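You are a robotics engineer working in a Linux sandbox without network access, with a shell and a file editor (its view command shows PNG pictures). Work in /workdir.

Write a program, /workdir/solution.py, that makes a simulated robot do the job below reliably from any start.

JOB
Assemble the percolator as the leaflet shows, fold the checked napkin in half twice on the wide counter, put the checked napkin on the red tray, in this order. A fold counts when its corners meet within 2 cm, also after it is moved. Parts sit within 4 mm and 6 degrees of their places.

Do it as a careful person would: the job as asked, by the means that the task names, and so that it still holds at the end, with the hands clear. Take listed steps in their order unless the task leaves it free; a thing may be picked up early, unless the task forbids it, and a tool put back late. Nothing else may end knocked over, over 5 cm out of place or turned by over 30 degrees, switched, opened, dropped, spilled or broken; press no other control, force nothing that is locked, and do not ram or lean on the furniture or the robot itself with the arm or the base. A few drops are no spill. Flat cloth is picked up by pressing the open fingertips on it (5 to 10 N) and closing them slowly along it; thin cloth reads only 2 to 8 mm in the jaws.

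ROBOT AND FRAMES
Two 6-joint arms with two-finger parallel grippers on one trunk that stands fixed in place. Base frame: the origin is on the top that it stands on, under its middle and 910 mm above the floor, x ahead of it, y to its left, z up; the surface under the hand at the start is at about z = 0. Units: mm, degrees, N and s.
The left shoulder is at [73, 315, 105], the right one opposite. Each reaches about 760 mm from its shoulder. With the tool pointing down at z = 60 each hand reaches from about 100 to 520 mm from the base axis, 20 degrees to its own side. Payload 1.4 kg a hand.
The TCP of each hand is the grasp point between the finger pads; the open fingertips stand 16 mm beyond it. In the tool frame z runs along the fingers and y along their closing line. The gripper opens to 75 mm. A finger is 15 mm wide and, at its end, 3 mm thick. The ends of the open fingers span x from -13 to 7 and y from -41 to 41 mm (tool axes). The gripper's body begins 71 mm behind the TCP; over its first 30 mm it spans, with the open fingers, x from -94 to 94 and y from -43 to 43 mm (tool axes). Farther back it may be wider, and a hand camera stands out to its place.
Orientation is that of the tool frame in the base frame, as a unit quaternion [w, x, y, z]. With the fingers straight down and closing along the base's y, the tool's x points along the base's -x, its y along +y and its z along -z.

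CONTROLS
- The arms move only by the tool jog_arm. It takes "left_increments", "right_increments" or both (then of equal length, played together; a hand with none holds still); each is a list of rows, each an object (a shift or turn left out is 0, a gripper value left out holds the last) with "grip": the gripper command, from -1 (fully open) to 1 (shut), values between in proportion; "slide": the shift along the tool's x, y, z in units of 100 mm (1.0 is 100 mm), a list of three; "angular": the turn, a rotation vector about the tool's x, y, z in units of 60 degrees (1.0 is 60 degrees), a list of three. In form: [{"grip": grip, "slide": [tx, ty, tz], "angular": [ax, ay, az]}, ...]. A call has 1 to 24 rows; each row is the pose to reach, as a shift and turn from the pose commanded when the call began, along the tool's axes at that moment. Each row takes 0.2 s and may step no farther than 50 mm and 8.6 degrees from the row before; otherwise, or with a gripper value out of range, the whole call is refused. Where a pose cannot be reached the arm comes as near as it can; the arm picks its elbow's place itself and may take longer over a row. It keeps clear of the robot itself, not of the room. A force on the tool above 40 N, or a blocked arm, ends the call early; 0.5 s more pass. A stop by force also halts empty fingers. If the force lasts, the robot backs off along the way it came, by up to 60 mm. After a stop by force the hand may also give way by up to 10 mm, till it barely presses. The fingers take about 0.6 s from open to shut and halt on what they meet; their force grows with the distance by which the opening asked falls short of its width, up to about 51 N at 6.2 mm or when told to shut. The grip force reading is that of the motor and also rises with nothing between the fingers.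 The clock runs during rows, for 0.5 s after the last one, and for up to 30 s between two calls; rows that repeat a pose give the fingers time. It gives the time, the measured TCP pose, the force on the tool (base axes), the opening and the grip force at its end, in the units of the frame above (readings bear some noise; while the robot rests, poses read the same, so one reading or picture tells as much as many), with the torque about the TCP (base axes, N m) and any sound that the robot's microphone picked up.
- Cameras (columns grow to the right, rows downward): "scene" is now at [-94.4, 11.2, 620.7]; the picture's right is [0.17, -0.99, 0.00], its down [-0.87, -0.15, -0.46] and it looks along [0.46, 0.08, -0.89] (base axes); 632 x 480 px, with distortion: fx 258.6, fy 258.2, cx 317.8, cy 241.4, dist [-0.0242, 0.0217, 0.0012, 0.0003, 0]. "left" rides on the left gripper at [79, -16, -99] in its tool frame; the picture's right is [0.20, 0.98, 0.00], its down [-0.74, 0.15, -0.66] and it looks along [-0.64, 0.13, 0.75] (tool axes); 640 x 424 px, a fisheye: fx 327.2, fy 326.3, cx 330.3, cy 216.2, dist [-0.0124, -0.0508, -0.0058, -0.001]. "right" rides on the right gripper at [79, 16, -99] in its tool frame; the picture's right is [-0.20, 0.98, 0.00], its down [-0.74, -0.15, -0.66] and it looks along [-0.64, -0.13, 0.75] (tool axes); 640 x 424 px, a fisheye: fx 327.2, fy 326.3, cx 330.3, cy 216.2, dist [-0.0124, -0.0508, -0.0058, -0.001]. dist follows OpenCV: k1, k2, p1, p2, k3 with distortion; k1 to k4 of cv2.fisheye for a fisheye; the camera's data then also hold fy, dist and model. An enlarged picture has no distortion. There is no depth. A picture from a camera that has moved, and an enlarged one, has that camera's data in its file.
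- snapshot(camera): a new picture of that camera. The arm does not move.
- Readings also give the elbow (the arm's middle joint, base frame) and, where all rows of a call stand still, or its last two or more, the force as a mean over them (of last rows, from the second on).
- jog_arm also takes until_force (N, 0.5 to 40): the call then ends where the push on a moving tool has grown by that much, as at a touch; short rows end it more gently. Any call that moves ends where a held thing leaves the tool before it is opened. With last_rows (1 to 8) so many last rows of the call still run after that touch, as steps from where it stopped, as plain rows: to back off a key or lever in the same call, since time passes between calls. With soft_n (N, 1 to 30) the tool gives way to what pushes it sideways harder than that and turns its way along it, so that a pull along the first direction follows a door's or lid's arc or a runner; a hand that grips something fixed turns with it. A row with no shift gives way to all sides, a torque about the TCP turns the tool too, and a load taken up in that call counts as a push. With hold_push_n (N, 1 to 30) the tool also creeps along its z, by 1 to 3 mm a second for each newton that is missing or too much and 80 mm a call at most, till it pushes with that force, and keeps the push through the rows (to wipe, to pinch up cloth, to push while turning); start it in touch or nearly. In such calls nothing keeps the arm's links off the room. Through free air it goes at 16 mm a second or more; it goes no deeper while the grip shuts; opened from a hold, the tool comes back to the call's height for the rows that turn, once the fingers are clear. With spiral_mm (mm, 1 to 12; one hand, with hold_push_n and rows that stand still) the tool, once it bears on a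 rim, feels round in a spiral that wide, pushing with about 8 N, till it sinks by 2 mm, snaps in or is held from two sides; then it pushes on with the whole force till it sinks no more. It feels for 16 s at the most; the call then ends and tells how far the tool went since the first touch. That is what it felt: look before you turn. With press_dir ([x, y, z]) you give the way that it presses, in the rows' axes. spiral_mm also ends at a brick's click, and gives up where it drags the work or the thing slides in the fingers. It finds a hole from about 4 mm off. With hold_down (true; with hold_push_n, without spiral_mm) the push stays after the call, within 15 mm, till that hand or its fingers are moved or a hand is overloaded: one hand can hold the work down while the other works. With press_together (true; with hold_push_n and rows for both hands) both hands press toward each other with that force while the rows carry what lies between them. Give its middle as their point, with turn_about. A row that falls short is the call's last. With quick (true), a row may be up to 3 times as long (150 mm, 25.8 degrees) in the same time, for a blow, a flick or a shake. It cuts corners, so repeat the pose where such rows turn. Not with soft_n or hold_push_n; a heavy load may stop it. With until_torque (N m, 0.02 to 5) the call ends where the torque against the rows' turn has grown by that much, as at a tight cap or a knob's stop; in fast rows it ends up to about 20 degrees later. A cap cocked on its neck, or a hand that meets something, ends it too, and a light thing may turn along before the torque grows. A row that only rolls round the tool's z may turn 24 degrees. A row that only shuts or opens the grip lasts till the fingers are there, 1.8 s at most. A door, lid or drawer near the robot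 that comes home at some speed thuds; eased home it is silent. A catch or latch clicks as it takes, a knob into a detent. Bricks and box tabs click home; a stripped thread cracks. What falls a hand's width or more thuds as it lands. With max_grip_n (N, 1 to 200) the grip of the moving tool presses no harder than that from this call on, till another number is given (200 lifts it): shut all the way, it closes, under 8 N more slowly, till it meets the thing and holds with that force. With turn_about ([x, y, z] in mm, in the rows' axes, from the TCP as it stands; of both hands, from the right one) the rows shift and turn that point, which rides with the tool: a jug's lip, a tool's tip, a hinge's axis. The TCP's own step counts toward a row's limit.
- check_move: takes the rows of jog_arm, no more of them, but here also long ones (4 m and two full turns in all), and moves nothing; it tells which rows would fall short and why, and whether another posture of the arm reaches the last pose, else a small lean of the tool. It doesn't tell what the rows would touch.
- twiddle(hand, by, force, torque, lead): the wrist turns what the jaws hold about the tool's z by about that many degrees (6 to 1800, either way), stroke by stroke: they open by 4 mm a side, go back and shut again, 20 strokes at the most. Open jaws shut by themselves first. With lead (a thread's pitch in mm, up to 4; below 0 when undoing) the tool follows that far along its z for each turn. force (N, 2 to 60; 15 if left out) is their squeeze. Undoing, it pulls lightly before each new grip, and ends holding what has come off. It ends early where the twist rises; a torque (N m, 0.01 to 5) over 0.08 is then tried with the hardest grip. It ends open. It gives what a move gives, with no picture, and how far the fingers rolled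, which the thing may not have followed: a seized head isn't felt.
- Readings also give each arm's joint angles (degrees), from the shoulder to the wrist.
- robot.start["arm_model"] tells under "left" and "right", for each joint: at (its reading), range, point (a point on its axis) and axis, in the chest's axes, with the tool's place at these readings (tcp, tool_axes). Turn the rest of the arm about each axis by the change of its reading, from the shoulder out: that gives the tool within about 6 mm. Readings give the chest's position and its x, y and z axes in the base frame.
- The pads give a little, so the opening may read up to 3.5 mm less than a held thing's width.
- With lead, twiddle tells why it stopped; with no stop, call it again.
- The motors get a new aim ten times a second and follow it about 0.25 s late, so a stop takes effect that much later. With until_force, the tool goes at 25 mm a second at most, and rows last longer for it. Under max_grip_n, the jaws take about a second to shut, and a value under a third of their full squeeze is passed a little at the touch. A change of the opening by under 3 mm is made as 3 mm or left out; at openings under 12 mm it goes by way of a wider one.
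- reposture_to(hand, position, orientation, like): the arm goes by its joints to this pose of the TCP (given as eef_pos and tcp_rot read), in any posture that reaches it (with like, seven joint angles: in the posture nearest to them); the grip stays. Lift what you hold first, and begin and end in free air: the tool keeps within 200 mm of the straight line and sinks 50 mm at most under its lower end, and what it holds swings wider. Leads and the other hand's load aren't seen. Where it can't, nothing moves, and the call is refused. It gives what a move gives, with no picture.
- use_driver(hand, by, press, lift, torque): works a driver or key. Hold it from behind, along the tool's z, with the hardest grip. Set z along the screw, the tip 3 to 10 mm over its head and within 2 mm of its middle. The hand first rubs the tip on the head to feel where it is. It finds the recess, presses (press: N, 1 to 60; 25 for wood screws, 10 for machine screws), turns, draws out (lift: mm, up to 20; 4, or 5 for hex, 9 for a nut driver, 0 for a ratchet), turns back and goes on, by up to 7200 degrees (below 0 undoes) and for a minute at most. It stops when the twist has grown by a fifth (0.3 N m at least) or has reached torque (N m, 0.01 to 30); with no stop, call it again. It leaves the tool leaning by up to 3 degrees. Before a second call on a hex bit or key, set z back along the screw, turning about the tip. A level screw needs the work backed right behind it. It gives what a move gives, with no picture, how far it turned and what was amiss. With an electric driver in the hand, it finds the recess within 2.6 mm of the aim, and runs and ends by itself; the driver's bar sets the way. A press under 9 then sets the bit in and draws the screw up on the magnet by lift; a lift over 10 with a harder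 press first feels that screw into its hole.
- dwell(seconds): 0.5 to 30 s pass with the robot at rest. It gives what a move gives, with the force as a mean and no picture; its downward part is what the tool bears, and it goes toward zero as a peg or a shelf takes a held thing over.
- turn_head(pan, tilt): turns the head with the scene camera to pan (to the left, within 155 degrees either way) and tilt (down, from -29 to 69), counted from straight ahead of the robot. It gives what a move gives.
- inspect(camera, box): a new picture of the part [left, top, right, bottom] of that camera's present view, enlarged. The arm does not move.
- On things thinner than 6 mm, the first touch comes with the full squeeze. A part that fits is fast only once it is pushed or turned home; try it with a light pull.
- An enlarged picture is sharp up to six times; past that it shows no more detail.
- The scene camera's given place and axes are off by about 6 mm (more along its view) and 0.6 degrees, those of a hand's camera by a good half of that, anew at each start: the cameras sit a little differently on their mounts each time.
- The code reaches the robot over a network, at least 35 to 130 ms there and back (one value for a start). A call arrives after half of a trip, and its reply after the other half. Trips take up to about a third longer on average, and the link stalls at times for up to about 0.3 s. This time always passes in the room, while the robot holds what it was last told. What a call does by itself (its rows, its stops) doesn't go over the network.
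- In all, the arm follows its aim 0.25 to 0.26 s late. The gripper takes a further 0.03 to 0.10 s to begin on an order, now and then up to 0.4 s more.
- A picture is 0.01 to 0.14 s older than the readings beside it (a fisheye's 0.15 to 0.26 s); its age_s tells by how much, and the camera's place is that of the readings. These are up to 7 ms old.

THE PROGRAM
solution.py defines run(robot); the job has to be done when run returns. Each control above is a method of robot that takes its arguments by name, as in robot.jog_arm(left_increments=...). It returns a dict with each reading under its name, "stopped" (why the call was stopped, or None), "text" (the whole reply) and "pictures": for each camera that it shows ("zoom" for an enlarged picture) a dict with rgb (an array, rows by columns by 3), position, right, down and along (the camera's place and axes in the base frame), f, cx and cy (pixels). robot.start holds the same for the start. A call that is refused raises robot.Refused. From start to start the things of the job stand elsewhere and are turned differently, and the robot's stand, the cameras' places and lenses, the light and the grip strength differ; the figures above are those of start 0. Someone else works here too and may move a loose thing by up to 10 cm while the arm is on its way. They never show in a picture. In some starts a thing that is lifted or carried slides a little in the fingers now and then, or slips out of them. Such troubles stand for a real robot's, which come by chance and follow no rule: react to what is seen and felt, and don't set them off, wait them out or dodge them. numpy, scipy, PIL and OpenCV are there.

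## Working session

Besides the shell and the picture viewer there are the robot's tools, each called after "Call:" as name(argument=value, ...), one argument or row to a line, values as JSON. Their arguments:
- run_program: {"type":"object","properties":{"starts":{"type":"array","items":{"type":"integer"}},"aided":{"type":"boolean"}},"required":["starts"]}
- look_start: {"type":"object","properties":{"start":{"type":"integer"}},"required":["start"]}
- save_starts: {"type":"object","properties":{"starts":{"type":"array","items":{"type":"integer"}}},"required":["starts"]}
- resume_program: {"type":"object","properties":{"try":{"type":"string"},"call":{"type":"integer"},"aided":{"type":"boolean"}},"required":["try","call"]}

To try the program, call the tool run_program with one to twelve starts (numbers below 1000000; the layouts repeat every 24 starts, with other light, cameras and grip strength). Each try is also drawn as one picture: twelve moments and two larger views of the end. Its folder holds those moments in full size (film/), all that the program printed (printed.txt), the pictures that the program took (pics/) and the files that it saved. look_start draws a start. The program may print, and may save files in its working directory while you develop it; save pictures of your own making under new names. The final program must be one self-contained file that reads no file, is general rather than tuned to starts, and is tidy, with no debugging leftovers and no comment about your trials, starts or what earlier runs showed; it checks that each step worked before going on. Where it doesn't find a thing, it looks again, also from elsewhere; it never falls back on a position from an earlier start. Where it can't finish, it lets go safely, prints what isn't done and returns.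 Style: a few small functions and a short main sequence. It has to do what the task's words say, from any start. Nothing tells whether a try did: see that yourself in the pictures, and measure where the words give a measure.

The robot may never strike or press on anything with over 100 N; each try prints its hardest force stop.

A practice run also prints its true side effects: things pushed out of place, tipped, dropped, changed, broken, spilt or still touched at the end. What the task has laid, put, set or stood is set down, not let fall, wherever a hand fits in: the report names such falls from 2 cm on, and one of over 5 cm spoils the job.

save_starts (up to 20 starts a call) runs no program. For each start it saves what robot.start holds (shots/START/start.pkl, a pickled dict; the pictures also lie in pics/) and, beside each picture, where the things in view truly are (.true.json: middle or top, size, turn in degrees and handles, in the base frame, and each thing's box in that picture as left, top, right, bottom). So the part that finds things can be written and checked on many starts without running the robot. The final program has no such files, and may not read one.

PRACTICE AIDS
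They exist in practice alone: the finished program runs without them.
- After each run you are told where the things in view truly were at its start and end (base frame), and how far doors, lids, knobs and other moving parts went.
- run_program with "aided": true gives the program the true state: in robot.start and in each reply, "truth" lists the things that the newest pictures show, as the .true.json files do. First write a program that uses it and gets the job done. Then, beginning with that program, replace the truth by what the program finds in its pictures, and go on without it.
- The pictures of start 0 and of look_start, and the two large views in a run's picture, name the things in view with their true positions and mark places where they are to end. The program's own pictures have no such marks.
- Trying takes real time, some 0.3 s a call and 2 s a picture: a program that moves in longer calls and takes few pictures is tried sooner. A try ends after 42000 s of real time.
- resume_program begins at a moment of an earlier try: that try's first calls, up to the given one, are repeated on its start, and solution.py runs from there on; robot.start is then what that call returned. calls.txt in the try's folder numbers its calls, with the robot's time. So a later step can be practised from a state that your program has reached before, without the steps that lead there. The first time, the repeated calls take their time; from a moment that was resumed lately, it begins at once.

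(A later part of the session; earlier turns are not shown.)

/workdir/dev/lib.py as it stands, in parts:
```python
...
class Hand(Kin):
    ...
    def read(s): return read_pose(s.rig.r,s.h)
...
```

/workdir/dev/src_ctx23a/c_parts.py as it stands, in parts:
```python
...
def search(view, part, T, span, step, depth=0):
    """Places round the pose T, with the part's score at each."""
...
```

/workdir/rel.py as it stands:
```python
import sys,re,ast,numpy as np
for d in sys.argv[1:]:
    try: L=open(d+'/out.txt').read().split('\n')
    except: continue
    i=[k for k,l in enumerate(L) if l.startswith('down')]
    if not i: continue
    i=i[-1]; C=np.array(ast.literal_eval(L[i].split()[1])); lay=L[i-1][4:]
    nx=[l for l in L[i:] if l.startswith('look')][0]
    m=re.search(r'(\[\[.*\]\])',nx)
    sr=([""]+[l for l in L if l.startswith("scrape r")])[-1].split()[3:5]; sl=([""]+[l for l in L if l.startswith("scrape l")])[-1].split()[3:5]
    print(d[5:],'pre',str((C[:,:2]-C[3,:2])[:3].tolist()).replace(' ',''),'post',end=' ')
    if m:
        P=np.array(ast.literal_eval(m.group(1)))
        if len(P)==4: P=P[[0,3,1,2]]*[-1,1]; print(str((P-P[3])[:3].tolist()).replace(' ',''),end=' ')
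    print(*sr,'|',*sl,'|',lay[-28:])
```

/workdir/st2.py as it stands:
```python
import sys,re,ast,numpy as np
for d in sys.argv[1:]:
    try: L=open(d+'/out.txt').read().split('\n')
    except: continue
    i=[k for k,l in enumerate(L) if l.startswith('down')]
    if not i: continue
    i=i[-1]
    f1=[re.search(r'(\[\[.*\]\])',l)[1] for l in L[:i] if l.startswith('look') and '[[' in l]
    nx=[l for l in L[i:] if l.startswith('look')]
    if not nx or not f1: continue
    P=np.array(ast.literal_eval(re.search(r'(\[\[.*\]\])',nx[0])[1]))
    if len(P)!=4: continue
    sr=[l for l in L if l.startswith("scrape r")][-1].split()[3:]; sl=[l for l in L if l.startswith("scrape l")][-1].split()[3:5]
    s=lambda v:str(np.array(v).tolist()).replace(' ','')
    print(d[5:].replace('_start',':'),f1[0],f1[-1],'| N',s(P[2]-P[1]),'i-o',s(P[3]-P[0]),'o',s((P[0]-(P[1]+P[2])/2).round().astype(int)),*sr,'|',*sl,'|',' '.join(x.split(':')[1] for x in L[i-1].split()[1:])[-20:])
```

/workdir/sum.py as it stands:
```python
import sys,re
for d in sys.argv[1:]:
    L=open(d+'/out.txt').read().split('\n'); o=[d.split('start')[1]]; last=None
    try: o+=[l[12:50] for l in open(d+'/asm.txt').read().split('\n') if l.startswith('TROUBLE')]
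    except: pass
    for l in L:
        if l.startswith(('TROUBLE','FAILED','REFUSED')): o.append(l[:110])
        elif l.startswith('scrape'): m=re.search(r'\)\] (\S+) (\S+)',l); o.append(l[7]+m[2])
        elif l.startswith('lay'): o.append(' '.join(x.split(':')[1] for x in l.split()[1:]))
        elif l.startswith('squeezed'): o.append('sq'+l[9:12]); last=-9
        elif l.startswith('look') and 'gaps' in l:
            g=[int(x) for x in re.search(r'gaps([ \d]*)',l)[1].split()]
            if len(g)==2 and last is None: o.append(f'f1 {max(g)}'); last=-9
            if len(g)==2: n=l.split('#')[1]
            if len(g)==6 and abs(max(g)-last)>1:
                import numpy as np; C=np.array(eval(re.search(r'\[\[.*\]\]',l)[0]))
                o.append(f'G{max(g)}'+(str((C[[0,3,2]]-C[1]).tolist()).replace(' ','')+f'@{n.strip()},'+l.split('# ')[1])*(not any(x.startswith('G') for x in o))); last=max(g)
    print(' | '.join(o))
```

```bash
cd /workdir && cat dev/m_lib.py
```

```text
def nap(rig):
    t = [t for t in rig.robot.truth if t['name'] == 'checked napkin']
    return (np.array(t[0]['own_corners']), {k: v for k, v in t[0].items() if k not in ('name', 'own_corners', 'box')}) if t else (None, None)
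def start_no(): return int(os.getcwd().split('start')[-1].split('_')[0])
def variant(): return start_no() // 24
def shot(rig, tag, full=False):
    v = rig.scene((110, 600), (-460, 60)); C, t = nap(rig)
    if tag != 'x': cv2.imwrite(f's{rig.robot.n:03d}_{tag}.jpg', cv2.resize(v.rgb[..., ::-1].astype(np.uint8), (632, 480)))
    if C is not None and tag == 'look': say(tag, str(C.astype(int).tolist()).replace(' ', ''), norm(C - np.roll(C, -1, 0)).round(), norm(C[:2] - C[2:]).round(), 'z', t['top_z'], '#', rig.robot.n)
    return v
def hand(arm, tag):
    cv2.imwrite(f's{arm.rig.robot.n:03d}_{tag}.jpg', arm.look().rgb[..., ::-1].astype(np.uint8))
def keep(rig, *more):
    pickle.dump(([(a.offsets, a.bias, a.mount, a.cov) for a in rig.arms], dict(rig.robot.start)), open(f'/workdir/dev/cal_{start_no()}.pkl', 'wb'))
    if more: pickle.dump(more[1:], open(f'/workdir/dev/{more[0]}_{start_no()}.pkl', 'wb'))
    pickle.dump(([(a.offsets, a.bias, a.mount, a.cov) for a in rig.arms], more), open(f'/workdir/dev/st/{start_no()}_{rig.robot.t:.1f}.pkl', 'wb'))
def resume(robot):
    cal, start = pickle.load(open(f'/workdir/dev/cal_{start_no()}.pkl', 'rb')); log = Log(robot); now = log.start; log.start = start; rig = Rig(log)
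    import glob; fs = glob.glob(f'/workdir/dev/st/{start_no()}_*.pkl'); off = lambda f: abs(float(f[:-4].split('_')[-1]) - now['t'])
    if fs and off(min(fs, key=off)) < 1.5: cal, rig.more = pickle.load(open(min(fs, key=off), 'rb')); say('resumed with stored state')
    for a, c in zip(rig.arms, cal): a.offsets, a.bias, a.mount, a.cov = c; a.update(now)
    return rig
def close(arm, tag):
    v = arm.look(apply(arm.pose, lattice((-30, 50), (-60, 60), (-10, 20)))); cv2.imwrite(f's{arm.rig.robot.n:03d}_{tag}.jpg', cv2.resize(v.rgb[..., ::-1].astype(np.uint8), (632, 480)))
def run_no(): return int(os.path.basename(os.getcwd().split('_start')[0]))
def report(N):
    C, t = nap(N.rig)
    if C is None: say('look', N.middle[:2].round(), N.sides.round(), '#', N.rig.robot.n); return
    D = norm(C[:, None] - C); f = N.forward; rel = (C - C.mean(0)) @ np.c_[f, np.cross(UP, f)]
    say('look', N.middle[:2].round(), round(heading(f)), N.sides.round(), 'gaps', *[round(d) for d in D[np.triu_indices(4, 1)] if d < 200], str(rel.round().astype(int).tolist()).replace(' ', '') if D.max() < 200 else str(np.round((C[np.argsort(C[:, 2])[::-1]][[0]] * 0 + C[[2, 3] if D[1, 2] < 200 else [1, 3]] - C[[1, 0] if D[1, 2] < 200 else [0, 2]]) @ np.c_[f, np.cross(UP, f)]).astype(int).tolist()).replace(' ', '') * int(np.sort(D[0])[1] < 200), 'z', round(t['top_z']), '#', N.rig.robot.n)
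    return C
def setup(robot):
    global LID
    rig = Rig(Log(robot)); warm_up(rig); napkin = Napkin(rig); napkin.look()
    LID, keepit = POT, LID; napkin.posts = obstacles(rig); LID = keepit
    return rig, napkin
def quiet(f, *a):
    QUIET[0] = 1
    try: return f(*a)
    finally: QUIET[0] = 0
def tent(N):
    rig = N.rig; [hand(a, 't') for a in rig.arms]; C = nap(rig)[0]
    if C is None or N.C is None: return
    second = N.sides[1] < 250; pairs = [(rig.right, 3, 2), (rig.right, 0, 1)] if second else [(rig.right, 1, 2), (rig.left, 0, 3)]
    say('tent', *[f'{norm(C[j] - a.tip):.0f}-{norm(C[i] - a.tip):.0f}' for a, i, j in pairs], 'z', *[round(a.tip[2]) for a in rig.arms], '#', rig.robot.n)
def laid(N):
    rig = N.rig; close(rig.right, 'q'); C = nap(rig)[0]
    if C is not None and N.sides[1] < 250: say('laid', C.mean(0)[:2].round(), str((C - C.mean(0))[:, :2].round().astype(int).tolist()).replace(' ', ''), *[a.tip.round() for a in rig.arms])
def hung(N):
    rig = N.rig
    if N.sides[1] > 250: return
    hand(rig.right, 'h'); C = nap(rig)[0]
    if C is not None: say('hung', str((C - rig.right.tip).round().astype(int).tolist()).replace(' ', ''), round(rig.left.tip[2]))
def posts(rig):
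    global LID
    if start_no() in (3, 29, 42): return obstacles(rig)
    LID, keepit = POT, LID; p = obstacles(rig); LID = keepit; return p

def rel(N, tag, *pts):
    rig = N.rig; C = nap(rig)[0]
    if C is None or N.C is None: return
    f = N.forward; M = np.c_[-f, np.cross(UP, f), UP]
    say(tag, str(((C[[0, 3, 1, 2]] - N.C[0]) @ M).round().astype(int).tolist()).replace(' ', ''), *[((p - N.corners[2]) @ M).round().astype(int) for p in pts], '#', rig.robot.n)
FIRST = {}
def lengths(N, lying, f):
    rig = N.rig; m = np.mean(list(lying.values()), 0) + f * 85; v = rig.scene(m[0] + np.array([-130, 130]), m[1] + np.array([-150, 150]))
    cv2.imwrite(f's{rig.robot.n:03d}_l.jpg', cv2.resize(v.rgb[..., ::-1].astype(np.uint8), (632, 480)))
    N.rim = silhouette(layers(v, plane(m - 150, m + 150, 1, 1))); left = np.cross(UP, f)
    say('len', *[round((N.edge(m + left * a.sign * 50, f) - p) @ f) for a, p in lying.items()], round((N.edge(m, f) - N.edge(m, -f)) @ f))
LOG = []

def ints(v): return str(np.round(v).astype(int).tolist()).replace(' ', '')
def mapped(N): return nap(N.rig)[0] + FIRST['map']
def in_tool(N):
    FIRST['tool'] = apply(inv(N.rig.right.pose), mapped(N)[[0, 3]]); return FIRST['tool']
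def track(N, p):
    rig = N.rig
    for arm in rig.arms:
        v = arm.look(); im = np.ascontiguousarray(v.rgb[..., ::-1].astype(np.uint8))
        cv2.circle(im, tuple(int(u) for u in v.pixels(p)), 4, (0, 0, 255), -1)
        cv2.imwrite(f's{rig.robot.n:03d}_{arm.side[0].upper()}.jpg', im)
    if rig.robot.truth:
        C = mapped(N); say('trk', ints(rig.right.tip), 'D', ints(apply(inv(rig.right.pose), C[0])), 'N', ints(C[2][:2]), 'err', ints((p - C[2])[:2]))
def lengths(N, p):
    rig = N.rig; f = N.forward; left = np.cross(UP, f); m = p + f * 85 + left * 80; v = rig.scene(m[0] + np.array([-130, 130]), m[1] + np.array([-150, 150]))
    cv2.imwrite(f's{rig.robot.n:03d}_l.jpg', cv2.resize(v.rgb[..., ::-1].astype(np.uint8), (632, 480)))
    rim = silhouette(layers(v, plane(m - 150, m + 150, 1, 1)), 0.1) - p
    say('len', *[round(max(rim[np.abs(rim @ left - y) < 22] @ f, default=0)) for y in (22, 80, 140)])

def warp(F, v, crease, ex):
    f = F.forward; l = np.cross(UP, f); N = F.corner; u = np.arange(230, -30, -1.); w = np.arange(215, -45, -1.); arm = F.rig.right
    im = np.ascontiguousarray(np.nan_to_num(v.top_down(N + u[:, None, None] * f + w[None, :, None] * l + UP * 2))[..., ::-1].astype(np.uint8))
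    for p in (N, *[c for c in crease if np.isfinite(c).all()]): cv2.circle(im, (int(215 - (p - N) @ l), int(230 - (p - N) @ f)), 3, (0, 0, 255), -1)
    t = f'{N[0]:.0f}:{(arm.tip - N) @ f:.0f}' + (f'={ex[0]:.0f},{ex[1]:.0f}' if arm.tip[2] < 40 else f'/{arm.tip[2]:.0f}'); cv2.putText(im, t, (2, 250), 0, .55, (255, 255, 255), 1)
    if not 140 < (arm.tip - N) @ f < 175: LOG.append(t)
    cv2.imwrite(f's{F.rig.robot.n:03d}_{"R" if arm.tip[2] < 40 else "L"}.jpg', im)
def pic(napkin, tag): m = napkin.middle; cv2.imwrite(f's999_{tag}.jpg', cv2.resize(napkin.rig.scene(m[0] + np.array([-130, 130]), m[1] + np.array([-150, 150])).rgb[..., ::-1].astype(np.uint8), (632, 480)))
def where(rig, f, tag, arm=None):
    if len(tag) == 1: hand(arm or rig.right, tag)
    else: rig.right.look()
    C = nap(rig)[0]
    if C is None: return
    M = np.c_[-f, np.cross(UP, f), UP]; R = (C[[0, 3, 1]] - C[2]) @ M; FIRST.setdefault('N', C[2])
    say(' ', tag, ints(R[0]), ints(R[1]), ints(R[2, :2]), 'N', ints(((C[2] - FIRST['N']) @ M)[:2]))
```

```bash
cd /workdir && python3 rel.py runs/161_* ; python3 sum.py runs/161_*; echo; python3 st2.py runs/161_* runs/162_* runs/163_*
```

```text
161_start168 pre [[-34,8],[-37,7],[-9,-1]] post [[-29,5],[-29,4],[-9,-1]] 3.10 46 | 2.10 44 | 285:231/130 283:36=-2,5
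161_start169 pre [[-32,-3],[-35,7],[-8,-7]] post [[-19,-4],[-21,2],[-9,-6]] 1.90 44 | 1.90 45 | 276:233/126 266:35=2,2
161_start170 pre [[-38,7],[-40,11],[-7,-1]] post [[-29,-2],[-33,13],[-6,0]] 2.20 45 | 2.20 43 | 273:232/127 269:39=2,1
161_start171 pre [[-27,2],[-31,-1],[-14,-6]] post [[-16,-5],[-22,-5],[-14,-6]] 2.30 37 | 1.60 38 | 270:240/127 266:33=4,-4
161_start173 pre [[-25,14],[-28,13],[-11,-5]] post [[-15,4],[-18,6],[-11,-5]] 1.80 52 | 1.90 44 | /127 272:45=11,11 270:32=5,7
161_start174 pre [[-34,3],[-48,39],[7,-9]] post [[-12,-12],[-48,33],[8,-9]] 1.60 55 | 1.90 46 | 26 289:25=-10,-10 290:45=0,0
161_start175 pre [[-28,11],[-31,13],[-8,-2]] post [[-25,1],[-30,10],[-9,-3]] 1.80 42 | 2.10 28 | 266:242/127 256:39=3,4
161_start176 pre [[-29,10],[-31,9],[-2,-3]] post [[-15,2],[-15,4],[-2,-2]] 2.20 52 | 1.90 37 | 273:238/127 277:32=-1,11
161_start177 pre [[-35,0],[-34,-7],[-11,-5]] post [[-26,-3],[-19,-10],[-11,-6]] 2.20 52 | 1.90 36 | 292:229/128 280:36=2,0
161_start183 pre [[-29,10],[-31,3],[-11,-2]] post [[-13,6],[-9,0],[-11,1]] 2.30 44 | 1.40 32 | 265:247/130 243:31=3,1
161_start191 pre [[-26,10],[-30,5],[-11,-6]] post [[-20,-5],[-16,0],[-12,-7]] 2.20 43 | 1.80 38 | 127 282:39=11,11 297:25=6,12
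168 | f1 9 | r46 | l44 | 231/130 36=-2,5 | G31[[20,6],[20,5],[-9,1]]@146,231
169 | f1 11 | r44 | l45 | 233/126 35=2,2 | G23[[10,2],[12,8],[-9,6]]@119,201
170 | f1 9 | r45 | l43 | 232/127 39=2,1 | G35[[23,-2],[27,13],[-6,0]]@134,220
171 | f1 14 | r37 | l38 | 240/127 33=4,-4 | G24[[2,1],[8,1],[-14,6]]@96,181
172 | f1 10 | r9 | FAILED the napkin is not where it was seen
173 | f1 11 | r52 | l44 | 229/127 45=11,11 32=5,7 | G21[[4,9],[7,11],[-11,5]]@99,195
174 | f1 36 | r55 | l46 | 219/126 25=-10,-10 45=0,0 | G70[[20,-3],[56,42],[8,9]]@155,257
175 | f1 9 | r42 | l28 | 242/127 39=3,4 | G32[[16,4],[21,13],[-9,3]]@138,222
176 | f1 9 | r52 | l37 | 238/127 32=-1,11 | G19[[13,4],[13,6],[-2,2]]@135,214
177 | f1 12 | r52 | l36 | 229/128 36=2,0 | G26[[15,3],[8,-4],[-11,6]]@147,229
183 | f1 8 | r44 | l32 | 247/130 31=3,1 | G16[[2,5],[-2,-1],[-11,-1]]@147,226
191 | f1 13 | r43 | l38 | 231/127 39=11,11 25=6,12 | G22[[8,2],[4,7],[-12,7]]@126,231

161:168 [[-3,-9],[-3,-9]] [[-9,2],[-10,1]] | N [-9,1] i-o [0,-1] o [24,6] 3.10 46 [[-3,-2,8],[2,-3,11]] | 2.10 44 | 231/130 36=-2,5
161:169 [[-7,-8],[-7,-9]] [[-8,7],[-10,5]] | N [-9,6] i-o [2,6] o [14,-1] 1.90 44 [[1,-3,5],[-4,-3,16]] | 1.90 45 | 233/126 35=2,2
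161:170 [[-3,-6],[-5,-7]] [[-6,2],[-7,4]] | N [-6,0] i-o [4,15] o [26,-2] 2.20 45 [[-2,-4,8],[-2,-4,16]] | 2.20 43 | 232/127 39=2,1
161:171 [[-8,-12],[1,-13]] [[-12,8],[-13,-2]] | N [-14,6] i-o [6,0] o [9,-2] 2.30 37 [[-1,-3,7],[8,-3,14]] | 1.60 38 | 240/127 33=4,-4
161:173 [[-7,-9],[-1,-11]] [[-9,8],[-11,-1]] | N [-11,5] i-o [3,2] o [10,6] 1.80 52 [[-6,-3,8],[1,-3,15]] | 1.90 44 | /127 45=11,11 32=5,7
161:174 [[-10,7],[-35,7]] [[7,9],[4,33]] | N [8,9] i-o [36,45] o [16,-8] 1.60 55 [[-10,-2,6],[-37,-17,4]] | 1.90 46 | 26 25=-10,-10 45=0,0
161:175 [[-4,-8],[0,-9]] [[-8,3],[-9,-1]] | N [-9,3] i-o [5,9] o [20,2] 1.80 42 [[-2,-2,7],[1,-2,15]] | 2.10 28 | 242/127 39=3,4
161:176 [[-3,-7],[-4,-8]] [[-7,3],[-8,4]] | N [-2,2] i-o [0,2] o [14,3] 2.20 52 [[-7,-2,11],[-4,-2,14]] | 1.90 37 | 238/127 32=-1,11
161:177 [[-7,-10],[0,-10]] [[-10,6],[-11,-2]] | N [-11,6] i-o [-7,-7] o [20,0] 2.20 52 [[3,-3,0],[6,-2,-6]] | 1.90 36 | 229/128 36=2,0
161:183 [[0,-8],[1,-8]] [[-8,0],[-8,-3]] | N [-11,-1] i-o [-4,-6] o [8,6] 2.30 44 [[-3,-3,11],[5,-3,15]] | 1.40 32 | 247/130 31=3,1
161:191 [[-9,-10],[-3,-11]] [[-11,8],[-12,1]] | N [-12,7] i-o [-4,5] o [14,-2] 2.20 43 [[-3,-1,9],[4,-1,13]] | 1.80 38 | 127 39=11,11 25=6,12
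```

```bash
cd /workdir && python3 st2.py runs/157_* runs/158_* runs/159_* runs/160_* runs/164_* runs/165_* | cut -d'|' -f1 --complement | cut -c1-130 | head -60
```

```text
 N [-10,3] i-o [-2,1] o [23,-28] 2.30 50 [[-5,-1,9],[-2,-3,12]] | 2.20 46 | 247/128 32=7,11
 N [-9,6] i-o [5,-5] o [16,-16] 2.30 43 [[-2,-3,0],[7,-3,14]] | 2.00 35 | 230/126 28=-4,-12
 N [-6,3] i-o [-10,-3] o [21,-2] 2.40 50 [[-4,-5,16],[1,-5,2]] | 2.10 30 | 237/125 33=-1,-8
 N [-8,3] i-o [-3,-1] o [15,2] 1.90 51 [[-5,-3,11],[-1,-2,14]] | 1.90 41 | 238/127 33=2,8
 N [0,6] i-o [101,58] o [7,-1] 1.90 42 [[1,-4,5],[-24,0,7]] | 1.90 43 | 250/125 18=1,11
 N [-11,5] i-o [-11,3] o [-2,8] 2.00 54 [[2,-1,3],[7,0,-5]] | 2.00 47 | 242/128 31=1,1
 N [-11,1] i-o [-7,-1] o [-14,52] 2.40 46 [[-6,-3,11],[3,-3,15]] | 1.90 41 | 243/127 28=-2,-6
 N [-9,8] i-o [-7,4] o [6,-20] 2.20 51 [[-5,-3,1],[-4,-1,-7]] | 2.20 43 | 233/129 27=-0,-6
 N [-9,-1] i-o [21,-3] o [-12,48] 2.00 43 [[-3,-3,5],[1,-3,13]] | 2.00 46 | -13 136/122 34=-5,-5
 N [-9,3] i-o [-2,13] o [6,-4] 2.20 42 [[1,-3,4],[1,-3,14]] | 2.00 41 | 244/128 26=-2,-4
 N [-8,3] i-o [2,-3] o [-7,12] 2.00 47 [[-2,-2,10],[2,-2,13]] | 1.50 32 | 245/126 25=5,1
 N [9,0] i-o [72,92] o [-8,6] 1.60 49 [[-1,-3,4],[-30,-11,8]] | 3.10 40 | 238/128 24=5,0
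 N [-4,1] i-o [0,14] o [-8,8] 2.30 51 [[-1,2,3],[2,2,12]] | 1.80 33 | 235/124 27=9,3
 N [-2,-6] i-o [-16,13] o [-6,-11] 2.50 51 [[-5,-4,3],[3,-4,12]] | 2.50 28 | /128 182/127 34=5,-2
 N [-7,2] i-o [-9,-7] o [2,1] 2.00 57 [[-3,-1,8],[0,-2,-4]] | 1.70 28 | 247/126 24=5,-0
 N [-20,0] i-o [-15,0] o [-21,14] 1.90 41 [[-1,-2,5],[2,-3,14]] | 1.90 32 | 2/126 34=11,7 36=8,9
 N [-7,4] i-o [-10,8] o [10,10] 2.20 52 [[-5,-3,10],[-4,-2,-1]] | 2.20 45 | 248/128 46=8,14
 N [-9,0] i-o [-2,-4] o [110,8] 2.40 41 [[-4,-1,5],[14,-1,7]] | 2.00 36 | 189=0,0 49=0,0
 N [-19,0] i-o [2,-26] o [-2,3] 2.30 39 [[0,-3,6],[15,8,-11]] | 2.30 44 | 30 176/136 41=-0,-14
 N [-4,3] i-o [-7,-1] o [5,-4] 2.20 55 [[0,-4,6],[-4,-4,-4]] | 1.90 44 | 126 51=14,16 37=1,13
 N [-12,4] i-o [0,-3] o [22,8] 2.40 39 [[-2,-3,5],[4,-3,14]] | 2.40 40 | 235/127 42=10,23
 N [-8,1] i-o [2,1] o [1,8] 2.30 48 [[-2,-4,0],[1,-4,6]] | 2.10 46 | 28 45=-0,-21 43=1,-7
 N [-4,6] i-o [-2,8] o [9,2] 2.20 55 [[-2,-3,7],[-4,-3,16]] | 2.00 29 | /127 48=11,18 39=3,8
 N [-27,0] i-o [-7,4] o [-14,4] 2.30 43 [[0,-3,2],[5,-3,12]] | 1.70 36 | /127 40=17,10 29=3,8
 N [-15,-6] i-o [5,-26] o [8,7] 1.90 34 [[-1,-2,5],[27,-10,-14]] | 2.70 29 | 6/128 191/122 47=0,0
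 N [-11,6] i-o [-41,2] o [72,9] 2.30 44 [[0,-4,3],[5,-3,12]] | 2.00 46 | /127 51=16,30 41=7,2
```

```bash
cd /workdir && for n in 157 158 159 160 162 163 164; do d=$(ls -d runs/${n}_* | head -1); echo "== $n $(ls -d runs/${n}_* | wc -l)"; sed -n '/^class Flip/,/^class Corner/p' $d/solution.py | grep -n "self.slack = \|self.lead(\[(4[0-9], \|self.lead(\[([0-9]*, 15\|self.span\b.*=\|width=" | cut -c1-150; grep "^LIFT" $d/solution.py | cut -c1-30; done; python3 st2.py runs/164_* | cut -c1-8,52-190
```

```text
== 157 12
8:        self.span = norm(np.subtract(*grips.values()))
9:        self.slack = np.array([0.0, 6.0])  # by how much the right and the left hand keep inside the usual arc
55:        self.lead([(42, 34, 40), (20, 15, (20, 40))])
61:        self.slack, self.span = self.slack + 0.6 * depth - 3, self.span - 0.7 * max(depth, 0)
67:            self.slack = self.slack - np.clip(excess * [0.7, 0.5], -12, 12)
69:        self.span -= 5 + 0.4 * depth
70:        self.lead([(19, 15, 40)])
LIFT, INSET = 130, 2  # where 
== 158 1
8:        self.span = norm(np.subtract(*grips.values()))
9:        self.slack = np.array([0.0, 6.0])  # by how much the right and the left hand keep inside the usual arc
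55:        self.lead([(42, 34, 40), (20, 15, (20, 40))])
61:        self.slack, self.span = self.slack + 0.6 * depth - 3, self.span - 0.7 * max(depth, 0)
67:            self.slack = self.slack - np.clip(excess * [0.7, 0.5], -12, 12)
69:        self.span -= 5 + 0.4 * depth
70:        self.lead([(19, 15, 40)])
LIFT, INSET = 130, 2  # where 
== 159 1
8:        self.span = norm(np.subtract(*grips.values()))
9:        self.slack = np.array([0.0, 6.0])  # by how much the right and the left hand keep inside the usual arc
55:        self.lead([(42, 34, 40), (20, 15, (20, 40))])
61:        self.slack, self.span = self.slack + 0.6 * depth - 3, self.span - 0.7 * max(depth, 0)
67:            self.slack = self.slack - np.clip(excess * [0.7, 0.5], -12, 12)
69:        self.span -= 5 + 0.4 * depth
70:        self.lead([(19, 15, 40)])
LIFT, INSET = 130, 2  # where 
== 160 1
8:        self.span = norm(np.subtract(*grips.values()))
9:        self.slack = np.array([0.0, 6.0])  # by how much the right and the left hand keep inside the usual arc
55:        self.lead([(42, 34, 40), (20, 15, (20, 40))])
61:        self.slack, self.span = self.slack + 0.6 * depth - 3, self.span - 0.7 * max(depth, 0)
67:            self.slack = self.slack - np.clip(excess * [0.7, 0.5], -12, 12)
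69:        self.span -= 5 + 0.4 * depth
70:        self.lead([(19, 15, 40)])
LIFT, INSET = 130, 2  # where 
== 162 1
8:        self.span = None
9:        self.slack = np.array([0.0, 6.0])  # by how much the right and the left hand keep inside the usual arc
57:        self.span = self.taut_span() - 11
69:        self.lead([(45, 34, 40), (24, 15, (20, 40))])
77:            rig.go({arm: shift(arm.pose, 9 * upper_side(arm.pose))}, step=4, width=20)
85:        self.slack = self.slack + 0.6 * depth - 10
91:            self.slack = self.slack - np.clip(excess * [0.7, 0.5], -12, 12)
93:        self.lead([(26, 15, 40)])
LIFT, INSET = 130, 12  # where
== 163 1
8:        self.span = None
9:        self.slack = np.array([0.0, 6.0])  # by how much the right and the left hand keep inside the usual arc
57:        self.span = self.taut_span() - 11
69:        self.lead([(45, 34, 40), (24, 15, (20, 40))])
77:            rig.go({arm: shift(arm.pose, 9 * upper_side(arm.pose))}, step=4, width=20)
85:        self.slack = self.slack + 0.6 * depth - 10
91:            self.slack = self.slack - np.clip(excess * [0.7, 0.5], -12, 12)
93:        self.lead([(26, 15, 40)])
LIFT, INSET = 130, 12  # where
== 164 12
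8:        self.span = None
9:        self.slack = np.array([0.0, 6.0])  # by how much the right and the left hand keep inside the usual arc
57:        self.span = self.taut_span() - 11
69:        self.lead([(45, 34, 40), (24, 15, (20, 40))])
76:        self.span += 5
78:        rig.go({arm: shift(arm.pose, 5 * upper_side(arm.pose)) for arm in rig.arms}, step=2, width=44)
85:        self.slack = self.slack + 0.6 * depth - 10
91:            self.slack = self.slack - np.clip(excess * [0.7, 0.5], -12, 12)
93:        self.lead([(26, 15, 40)])
LIFT, INSET = 130, 12  # where
164:193 ] i-o [2,-3] o [-7,12] 2.00 47 [[-2,-2,10],[2,-2,13]] | 1.50 32 | 245/126 25=5,1
164:194 -o [72,92] o [-8,6] 1.60 49 [[-1,-3,4],[-30,-11,8]] | 3.10 40 | 238/128 24=5,0
164:196 ,1] i-o [0,14] o [-8,8] 2.30 51 [[-1,2,3],[2,2,12]] | 1.80 33 | 235/124 27=9,3
164:197 2,-6] i-o [-16,13] o [-6,-11] 2.50 51 [[-5,-4,3],[3,-4,12]] | 2.50 28 | /128 182/127 34=5,-2
164:200 ] i-o [-9,-7] o [2,1] 2.00 57 [[-3,-1,8],[0,-2,-4]] | 1.70 28 | 247/126 24=5,-0
164:203 ,0] i-o [-15,0] o [-21,14] 1.90 41 [[-1,-2,5],[2,-3,14]] | 1.90 32 | 2/126 34=11,7 36=8,9
```

```bash
cd /workdir && cat > f1.py <<'E'
import sys,re
for d in sys.argv[1:]:
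    try: L=open(d+'/out.txt').read().split('\n')
    except: continue
    st=[k for k,l in enumerate(L) if l.startswith('stances')]
    for k in st:
        nx=[l for l in L[k:k+14] if l.startswith('look') and '[[' in l]
        lv=[l for l in L[k:k+8] if l.startswith('level')]; p=[l for l in L[k:k+8] if l.startswith('pinch')]
        lk=[l for l in L[:k] if l.startswith('look')]
        print(d[5:].replace('_start',':'),*re.findall(r'\[ *(-?\d+)',L[k]),' '.join(lk[-1].split('gaps')[0].split()[1:]).replace('.','').split(' [')[0] if lk else '','|',p and p[0][6:],'|',nx and re.search(r'(\[\[.*\]\])',nx[0])[1])
E
python3 f1.py runs/143_* runs/157_* runs/161_* runs/164_* runs/165_*
```

```text
143:144 10 -20 [ 380 -253] 3 | 2.40 2.10 | [[-3,-9],[1,-13]]
143:145 10 0 [ 373 -178] -1 | 2.00 2.00 | [[-4,-11],[4,-12]]
143:146 5 -15 [ 314 -240] -2 | 2.30 1.80 | [[-1,-5],[-2,-9]]
143:147 0 0 [ 395 -168] 21 | 1.90 2.40 | [[-10,-7],[-7,-10]]
143:148 5 0 [ 389 -199] 4 | 2.10 1.90 | [[-3,-3],[-1,-4]]
143:149 0 0 [ 340 -178] 16 | 1.80 2.00 | [[-8,-7],[-4,-9]]
143:150 0 0 [ 280 -120] 0 | 2.00 2.20 | [[-8,-9],[-2,-10]]
143:151 0 -10 [ 272 -178] 8 | 1.80 1.80 | [[-5,-8],[-5,-8]]
143:152 10 -20 [ 282 -253] 12 | 2.40 1.90 | [[4,-6],[2,-9]]
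143:153 0 -10 [ 344 -209] 8 | 1.90 1.90 | [[-2,-9],[-2,-10]]
143:154 0 -10 [ 363 -135] -4 | 1.90 1.90 | [[-4,-7],[-4,-8]]
143:155 0 -10 [ 321 -200] 7 | 2.10 2.40 | [[-7,-6],[-7,-7]]
157:156 5 0 [ 319 -245] 1 | 2.00 2.00 | [[-4,-9],[-6,-10]]
157:157 15 0 [ 419 -166] -6 | 1.70 2.00 | [[-10,-12],[4,-13]]
157:158 10 -15 [ 305 -280] -5 | 1.80 1.80 | [[-3,-6],[-6,-8]]
157:159 0 -15 [ 297 -195] 8 | 1.90 1.90 | [[-4,-7],[-5,-8]]
157:160 0 0 [ 298 -237] 0 | 1.60 2.20 | [[-6,1],[-37,-5]]
157:161 5 -5 [ 388 -213] 11 | 1.80 1.80 | [[-8,-9],[0,-10]]
157:162 10 0 [ 372 -247] 9 | 2.40 1.90 | [[-8,-11],[1,-12]]
157:163 -10 0 [ 285 -132] 1 | 1.90 1.90 | [[-8,-9],[-3,-10]]
157:164 10 -25 [ 369 -232] -8 | 1.70 1.70 | [[0,-7],[0,-8]]
157:166 0 -5 [ 292 -160] 2 | 2.00 2.00 | [[-5,-9],[1,-9]]
157:167 10 0 [ 408 -142] -9 | 1.90 1.90 | [[-6,-25],[36,-26]]
161:168 10 -20 [ 388 -241] 3 | 1.90 2.30 | [[-3,-9],[-3,-9]]
161:169 5 0 [ 426 -176] 9 | 1.90 1.90 | [[-7,-8],[-7,-9]]
161:170 5 -15 [ 335 -245] -3 | 1.80 1.80 | [[-3,-6],[-5,-7]]
161:171 0 0 [ 393 -170] 20 | 2.30 2.00 | [[-8,-12],[1,-13]]
161:172 0 0 [ 359 -194] 4 | 1.80 2.30 | [[-6,-8],[-5,-8]]
161:173 0 0 [ 355 -200] 14 | 1.80 2.00 | [[-7,-9],[-1,-11]]
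161:174 0 0 [ 282 -136] -1 | 1.90 1.90 | [[-10,7],[-35,7]]
161:175 0 -15 [ 352 -242] 10 | 1.80 1.80 | [[-4,-8],[0,-9]]
161:176 0 -15 [ 277 -228] 12 | 1.90 1.90 | [[-3,-7],[-4,-8]]
161:177 0 -5 [ 344 -174] 7 | 1.90 2.00 | [[-7,-10],[0,-10]]
161:183 10 -30 [ 304 -233] -11 | 1.80 1.80 | [[0,-8],[1,-8]]
161:191 10 0 [ 440 -189] 3 | 1.80 2.00 | [[-9,-10],[-3,-11]]
164:192 10 -20 [ 393 -244] 4 | 2.00 2.00 | [[-4,-9],[-1,-11]]
164:193 5 0 [ 435 -190] 9 | 2.00 2.00 | [[-6,-9],[-2,-8]]
164:194 10 -25 [ 344 -271] -1 | 1.80 1.80 | [[0,9],[-34,10]]
164:195 0 0 [ 397 -160] 20 | 2.00 2.00 | [[-8,-10],[0,-11]]
164:196 0 0 [ 388 -187] 5 | 1.80 1.80 | [[-1,-8],[0,-10]]
164:197 0 0 [ 347 -190] 15 | 1.70 2.00 | [[-9,-12],[1,-13]]
164:198 0 0 [ 279 -140] 0 | 1.80 0.00 | []
164:199 0 -20 [ 337 -242] 10 | 1.90 1.90 | [[-4,-8],[1,-9]]
164:200 0 -10 [ 279 -244] 11 | 2.00 2.00 | [[-2,-5],[-6,-5]]
164:201 0 -5 [ 365 -210] 8 | 1.80 1.80 | [[-5,-11],[2,-11]]
164:202 0 -10 [ 371 -130] -4 | 2.00 2.00 | [[-2,-9],[1,-10]]
164:203 0 -15 [ 305 -195] 8 | 1.90 2.20 | [[-5,-7],[-3,-7]]
165:204 5 0 [ 364 -265] 1 | 1.90 1.90 | [[-5,-7],[-8,-7]]
165:205 25 0 [ 425 -166] -5 | 2.40 1.90 | [[-4,-19],[26,-23]]
165:206 20 -20 [ 332 -316] -5 | 2.20 1.80 | [[0,-5],[-1,-9]]
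165:207 10 -30 [ 311 -228] -10 | 2.30 2.00 | [[-1,-19],[18,-20]]
165:208 0 0 [ 320 -229] 1 | 1.90 1.90 | [[-5,-4],[-9,-5]]
165:209 0 -5 [ 368 -198] 12 | 1.90 1.90 | [[-6,-10],[2,-10]]
165:210 10 0 [ 361 -259] 8 | 1.90 1.90 | [[-7,-10],[-5,-10]]
165:211 -5 0 [ 283 -142] 0 | 2.00 2.00 | [[-6,-6],[-6,-6]]
165:212 25 -20 [ 401 -229] -10 | 1.70 1.70 | [[-3,-11],[1,-11]]
165:213 25 -20 [ 355 -309] -3 | 1.90 1.90 | [[2,-11],[8,-16]]
165:214 0 -5 [ 294 -149] 2 | 2.30 2.00 | [[-7,-10],[1,-11]]
165:215 10 -5 [ 413 -189] 1 | 1.80 1.80 | [[-1,-23],[36,-28]]
```

```bash
cd /workdir && for d in 157_start160 161_start174 164_start194 157_start167 165_start205 165_start207 165_start215 165_start213 165_start212 165_start206 165_start210 165_start211 165_start208 161_start191 157_start157; do echo $d $(grep -m1 '^level' runs/$d/out.txt); done; sed -n '/    def level/,/    def rise/p' dev/src/b_robot.py | head -70; sed -n '/    def touch/,/    def level/p' dev/src/b_robot.py | head -50; sed -n '/^def calibrate/,/^def [a-z]/p' dev/src/e_cloth_vision.py
```

```text
157_start160 level [13 19 -18 -26 -16 -11 14 0 0] [-12 32 17 -19 -15 36 0 13 -11 -8 20 0]
161_start174 level [13 11 -27 -26 0 -9 0] [-16 0 13 10 0]
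164_start194 level [-22 -24 -13 -13 0 -15 -8 0] [33 11 12 0 10 11 0]
157_start167 level [-14 -23 0 -11 -16 0] [-15 22 -14 33 0 22 0]
165_start205 level [-29 -12 -13 0 -14 0] [0 12 17 0]
165_start207 level [19 -10 0 -9 0] [-14 0 0]
165_start215 level [-13 -30 -16 -14 0 -13 -15 0] [-10 12 18 0 13 0]
165_start213 level [-17 -18 -11 -17 0 -9 -11 -18 -14 0] [15 23 0 22 10 -11 -9 20 0]
165_start212 level [-22 -15 -18 0 -24 -18 0] [14 18 0 0]
165_start206 level [-18 -20 0 0] [22 0 15 8 0]
165_start210 level [10 16 -9 0 -9 -15 -9 -10 0] [-16 22 21 -15 0 16 -9 -11 0]
165_start211 level [21 0 -15 -13 0] [0 23 22 -9 0]
165_start208 level [0 -10 -14 -11 0] [-13 0 17 15 -8 -12 -14 0]
161_start191 level [-22 -15 -26 -14 -20 12 13 -39 0 0] [18 0 10 0]
157_start157 level [0 -18 -15 -18 0] [-9 0 25 8 0]
    def level(self, arms, force):
        """Rock the open, pressing hands till the fingertips of each bear about alike."""
        for arm in list(arms) * 8:
            axis = unit(np.cross(arm.pose[:3, 1], UP))
            excess = arm.moment @ axis / max(force * arm.width / 2000, 0.2)
            if abs(excess) > 0.4:
                arm.log.append(round(100 * arm.moment @ axis))  # dbg
                goal = tilted(arm.pose, np.cross(UP, axis), np.clip(excess * abs(excess), -0.6, 0.6))
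                self.jog({arm: [jog_row(inv(arm.pose) @ goal, None)] * 2},
                         hold_push_n=force, press_dir=downward(arm), hold_down=True)

    def touch(self, arm, z, force=3, rows=5, **options):
        """Lower the fingertips on to a surface at the height z, and learn the hand's height from it."""
        self.push(arm, force, rows, **options)
        corners = apply(arm.pose, lattice((-8, 6), (-arm.width / 2, arm.width / 2), [16]))
        say('  touch', arm.side, corners[:, 2].min() - z)  # dbg
        arm.learn_height(corners[corners[:, 2].argmin()], z, 0.3)

    def rise(self, arm, z):
    def touch(self, arm, z, force=3, rows=5, **options):
        """Lower the fingertips on to a surface at the height z, and learn the hand's height from it."""
        self.push(arm, force, rows, **options)
        corners = apply(arm.pose, lattice((-8, 6), (-arm.width / 2, arm.width / 2), [16]))
        say('  touch', arm.side, corners[:, 2].min() - z)  # dbg
        arm.learn_height(corners[corners[:, 2].argmin()], z, 0.3)

    def rise(self, arm, z):
        """Take the hand straight up to the height z, leaning it as far as that needs."""
        if arm.tip[2] < z:
            self.go({arm: [arm.raised(arm.pose, h) for h in np.linspace(arm.tip[2], z, 4)[1:]]}, step=25)

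    def withdraw(self):
        """Lower any cloth that is held, let go, and take the hands up."""
        holding = [arm for arm in self.arms if self.on_cloth and 0.5 < arm.width < 12 and arm.tip[2] > 20]
        with suppress(Trouble):
            self.go({arm: arm.raised(arm.pose, 18) for arm in holding}, step=10)
        for arm in self.arms:
            with suppress(Trouble):
                if arm.width < 30:
                    self.jaws(arm, *[arm.width + 15] * 2)
            attempt(self.rise, arm, 200, tries=3)

    def park(self):
        """Hold the hands high, out of the scene camera's way."""
        goals = {arm: tips_at(arm.base + [280, 0, 375], 0, 70) for arm in self.arms}
        self.go({arm: arm.swing(T) for arm, T in goals.items() if norm(gap(arm.pose, T)[:3]) > 30}, step=45)

    def scene(self, xs, ys, zs=(0,)):
        """An enlarged picture of the scene camera that holds this region."""
        return View(self.robot.inspect(camera='scene', box=self.lens.box(lattice(xs, ys, zs)))['pictures']['zoom'])


def downward(*arms):
    """The way down in the tools' axes."""
    return unit(-sum(arm.pose[2, :3] for arm in arms)).tolist()


def jog_row(T, width):
    row = {'slide': (T[:3, 3] / 100).tolist(), 'angular': (np.degrees(turn_of(T[:3, :3])) / 60).tolist()}
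    if width is not None:
        row['grip'] = float(1 - 2 * width / 75)
    return row


def calibrate(arm, reference, sigma=0.5):
    """Match the hand camera's picture of the napkin to the scene camera's, and learn the arm's errors from it."""
    view, move = arm.look(), np.zeros(6)
    start, H = view.pose, arm.sensitivity(view.eye)
    prior = np.linalg.inv(H @ (arm.cov + DRIFT) @ H.T + np.diag([1, 1, 1, .005, .005, .005]) ** 2)
    for scale in np.repeat((7, 4, 2, 1), 5):
        seen, rays = layers(view, reference.grid), reference.grid - view.eye
        known, both = (seen.cloth | seen.counter) & (reference.cloth | reference.counter), seen.cloth & reference.cloth
        terms = [(3 * seen.cloth, 3 * reference.cloth, known), (seen.checks, reference.checks, both)]
        A, b = prior.copy(), -prior @ move
        for mine, theirs, mask in terms[:2 if scale <= 2 else 1]:
            mine, theirs = (blur(image * mask, scale) / (blur(mask, scale) + 1e-3) for image in (mine, theirs))
            (gx, gy), error, d = np.array(np.gradient((mine + theirs) / 2, 2))[:, mask], (mine - theirs)[mask], rays[mask]
            slope = np.c_[gx, gy, -(gx * d[:, 0] + gy * d[:, 1]) / d[:, 2]]
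            J = np.c_[slope, np.cross(d, slope)]
            weighted = J.T * 0.5 / scale ** 2 / ((norm(d) / 200) ** 2 + 0.5) / (1 + (error / 0.7) ** 2)
            A, b = A + weighted @ J, b + weighted @ error
        move = move + np.linalg.solve(A, b)
        view.pose = nudge(start, move)
    match = np.corrcoef(seen.checks[both], reference.checks[both])[0, 1] if both.sum() > 200 else 0
    fits = match > 0.65 or match > 0.25 and np.mean((seen.cloth == reference.cloth)[known]) > 0.9
    if not fits or match < .6: say('cal', arm.side[0], (move * [1, 1, 1, 57, 57, 57]).round(), match, np.mean((seen.cloth == reference.cloth)[known]))  # dbg
    if fits:
        arm.learn(start[:3, 3], move, np.array([1, 1, 1, .01, .01, .01]) * sigma)
    return fits


def warm_up(rig):
```

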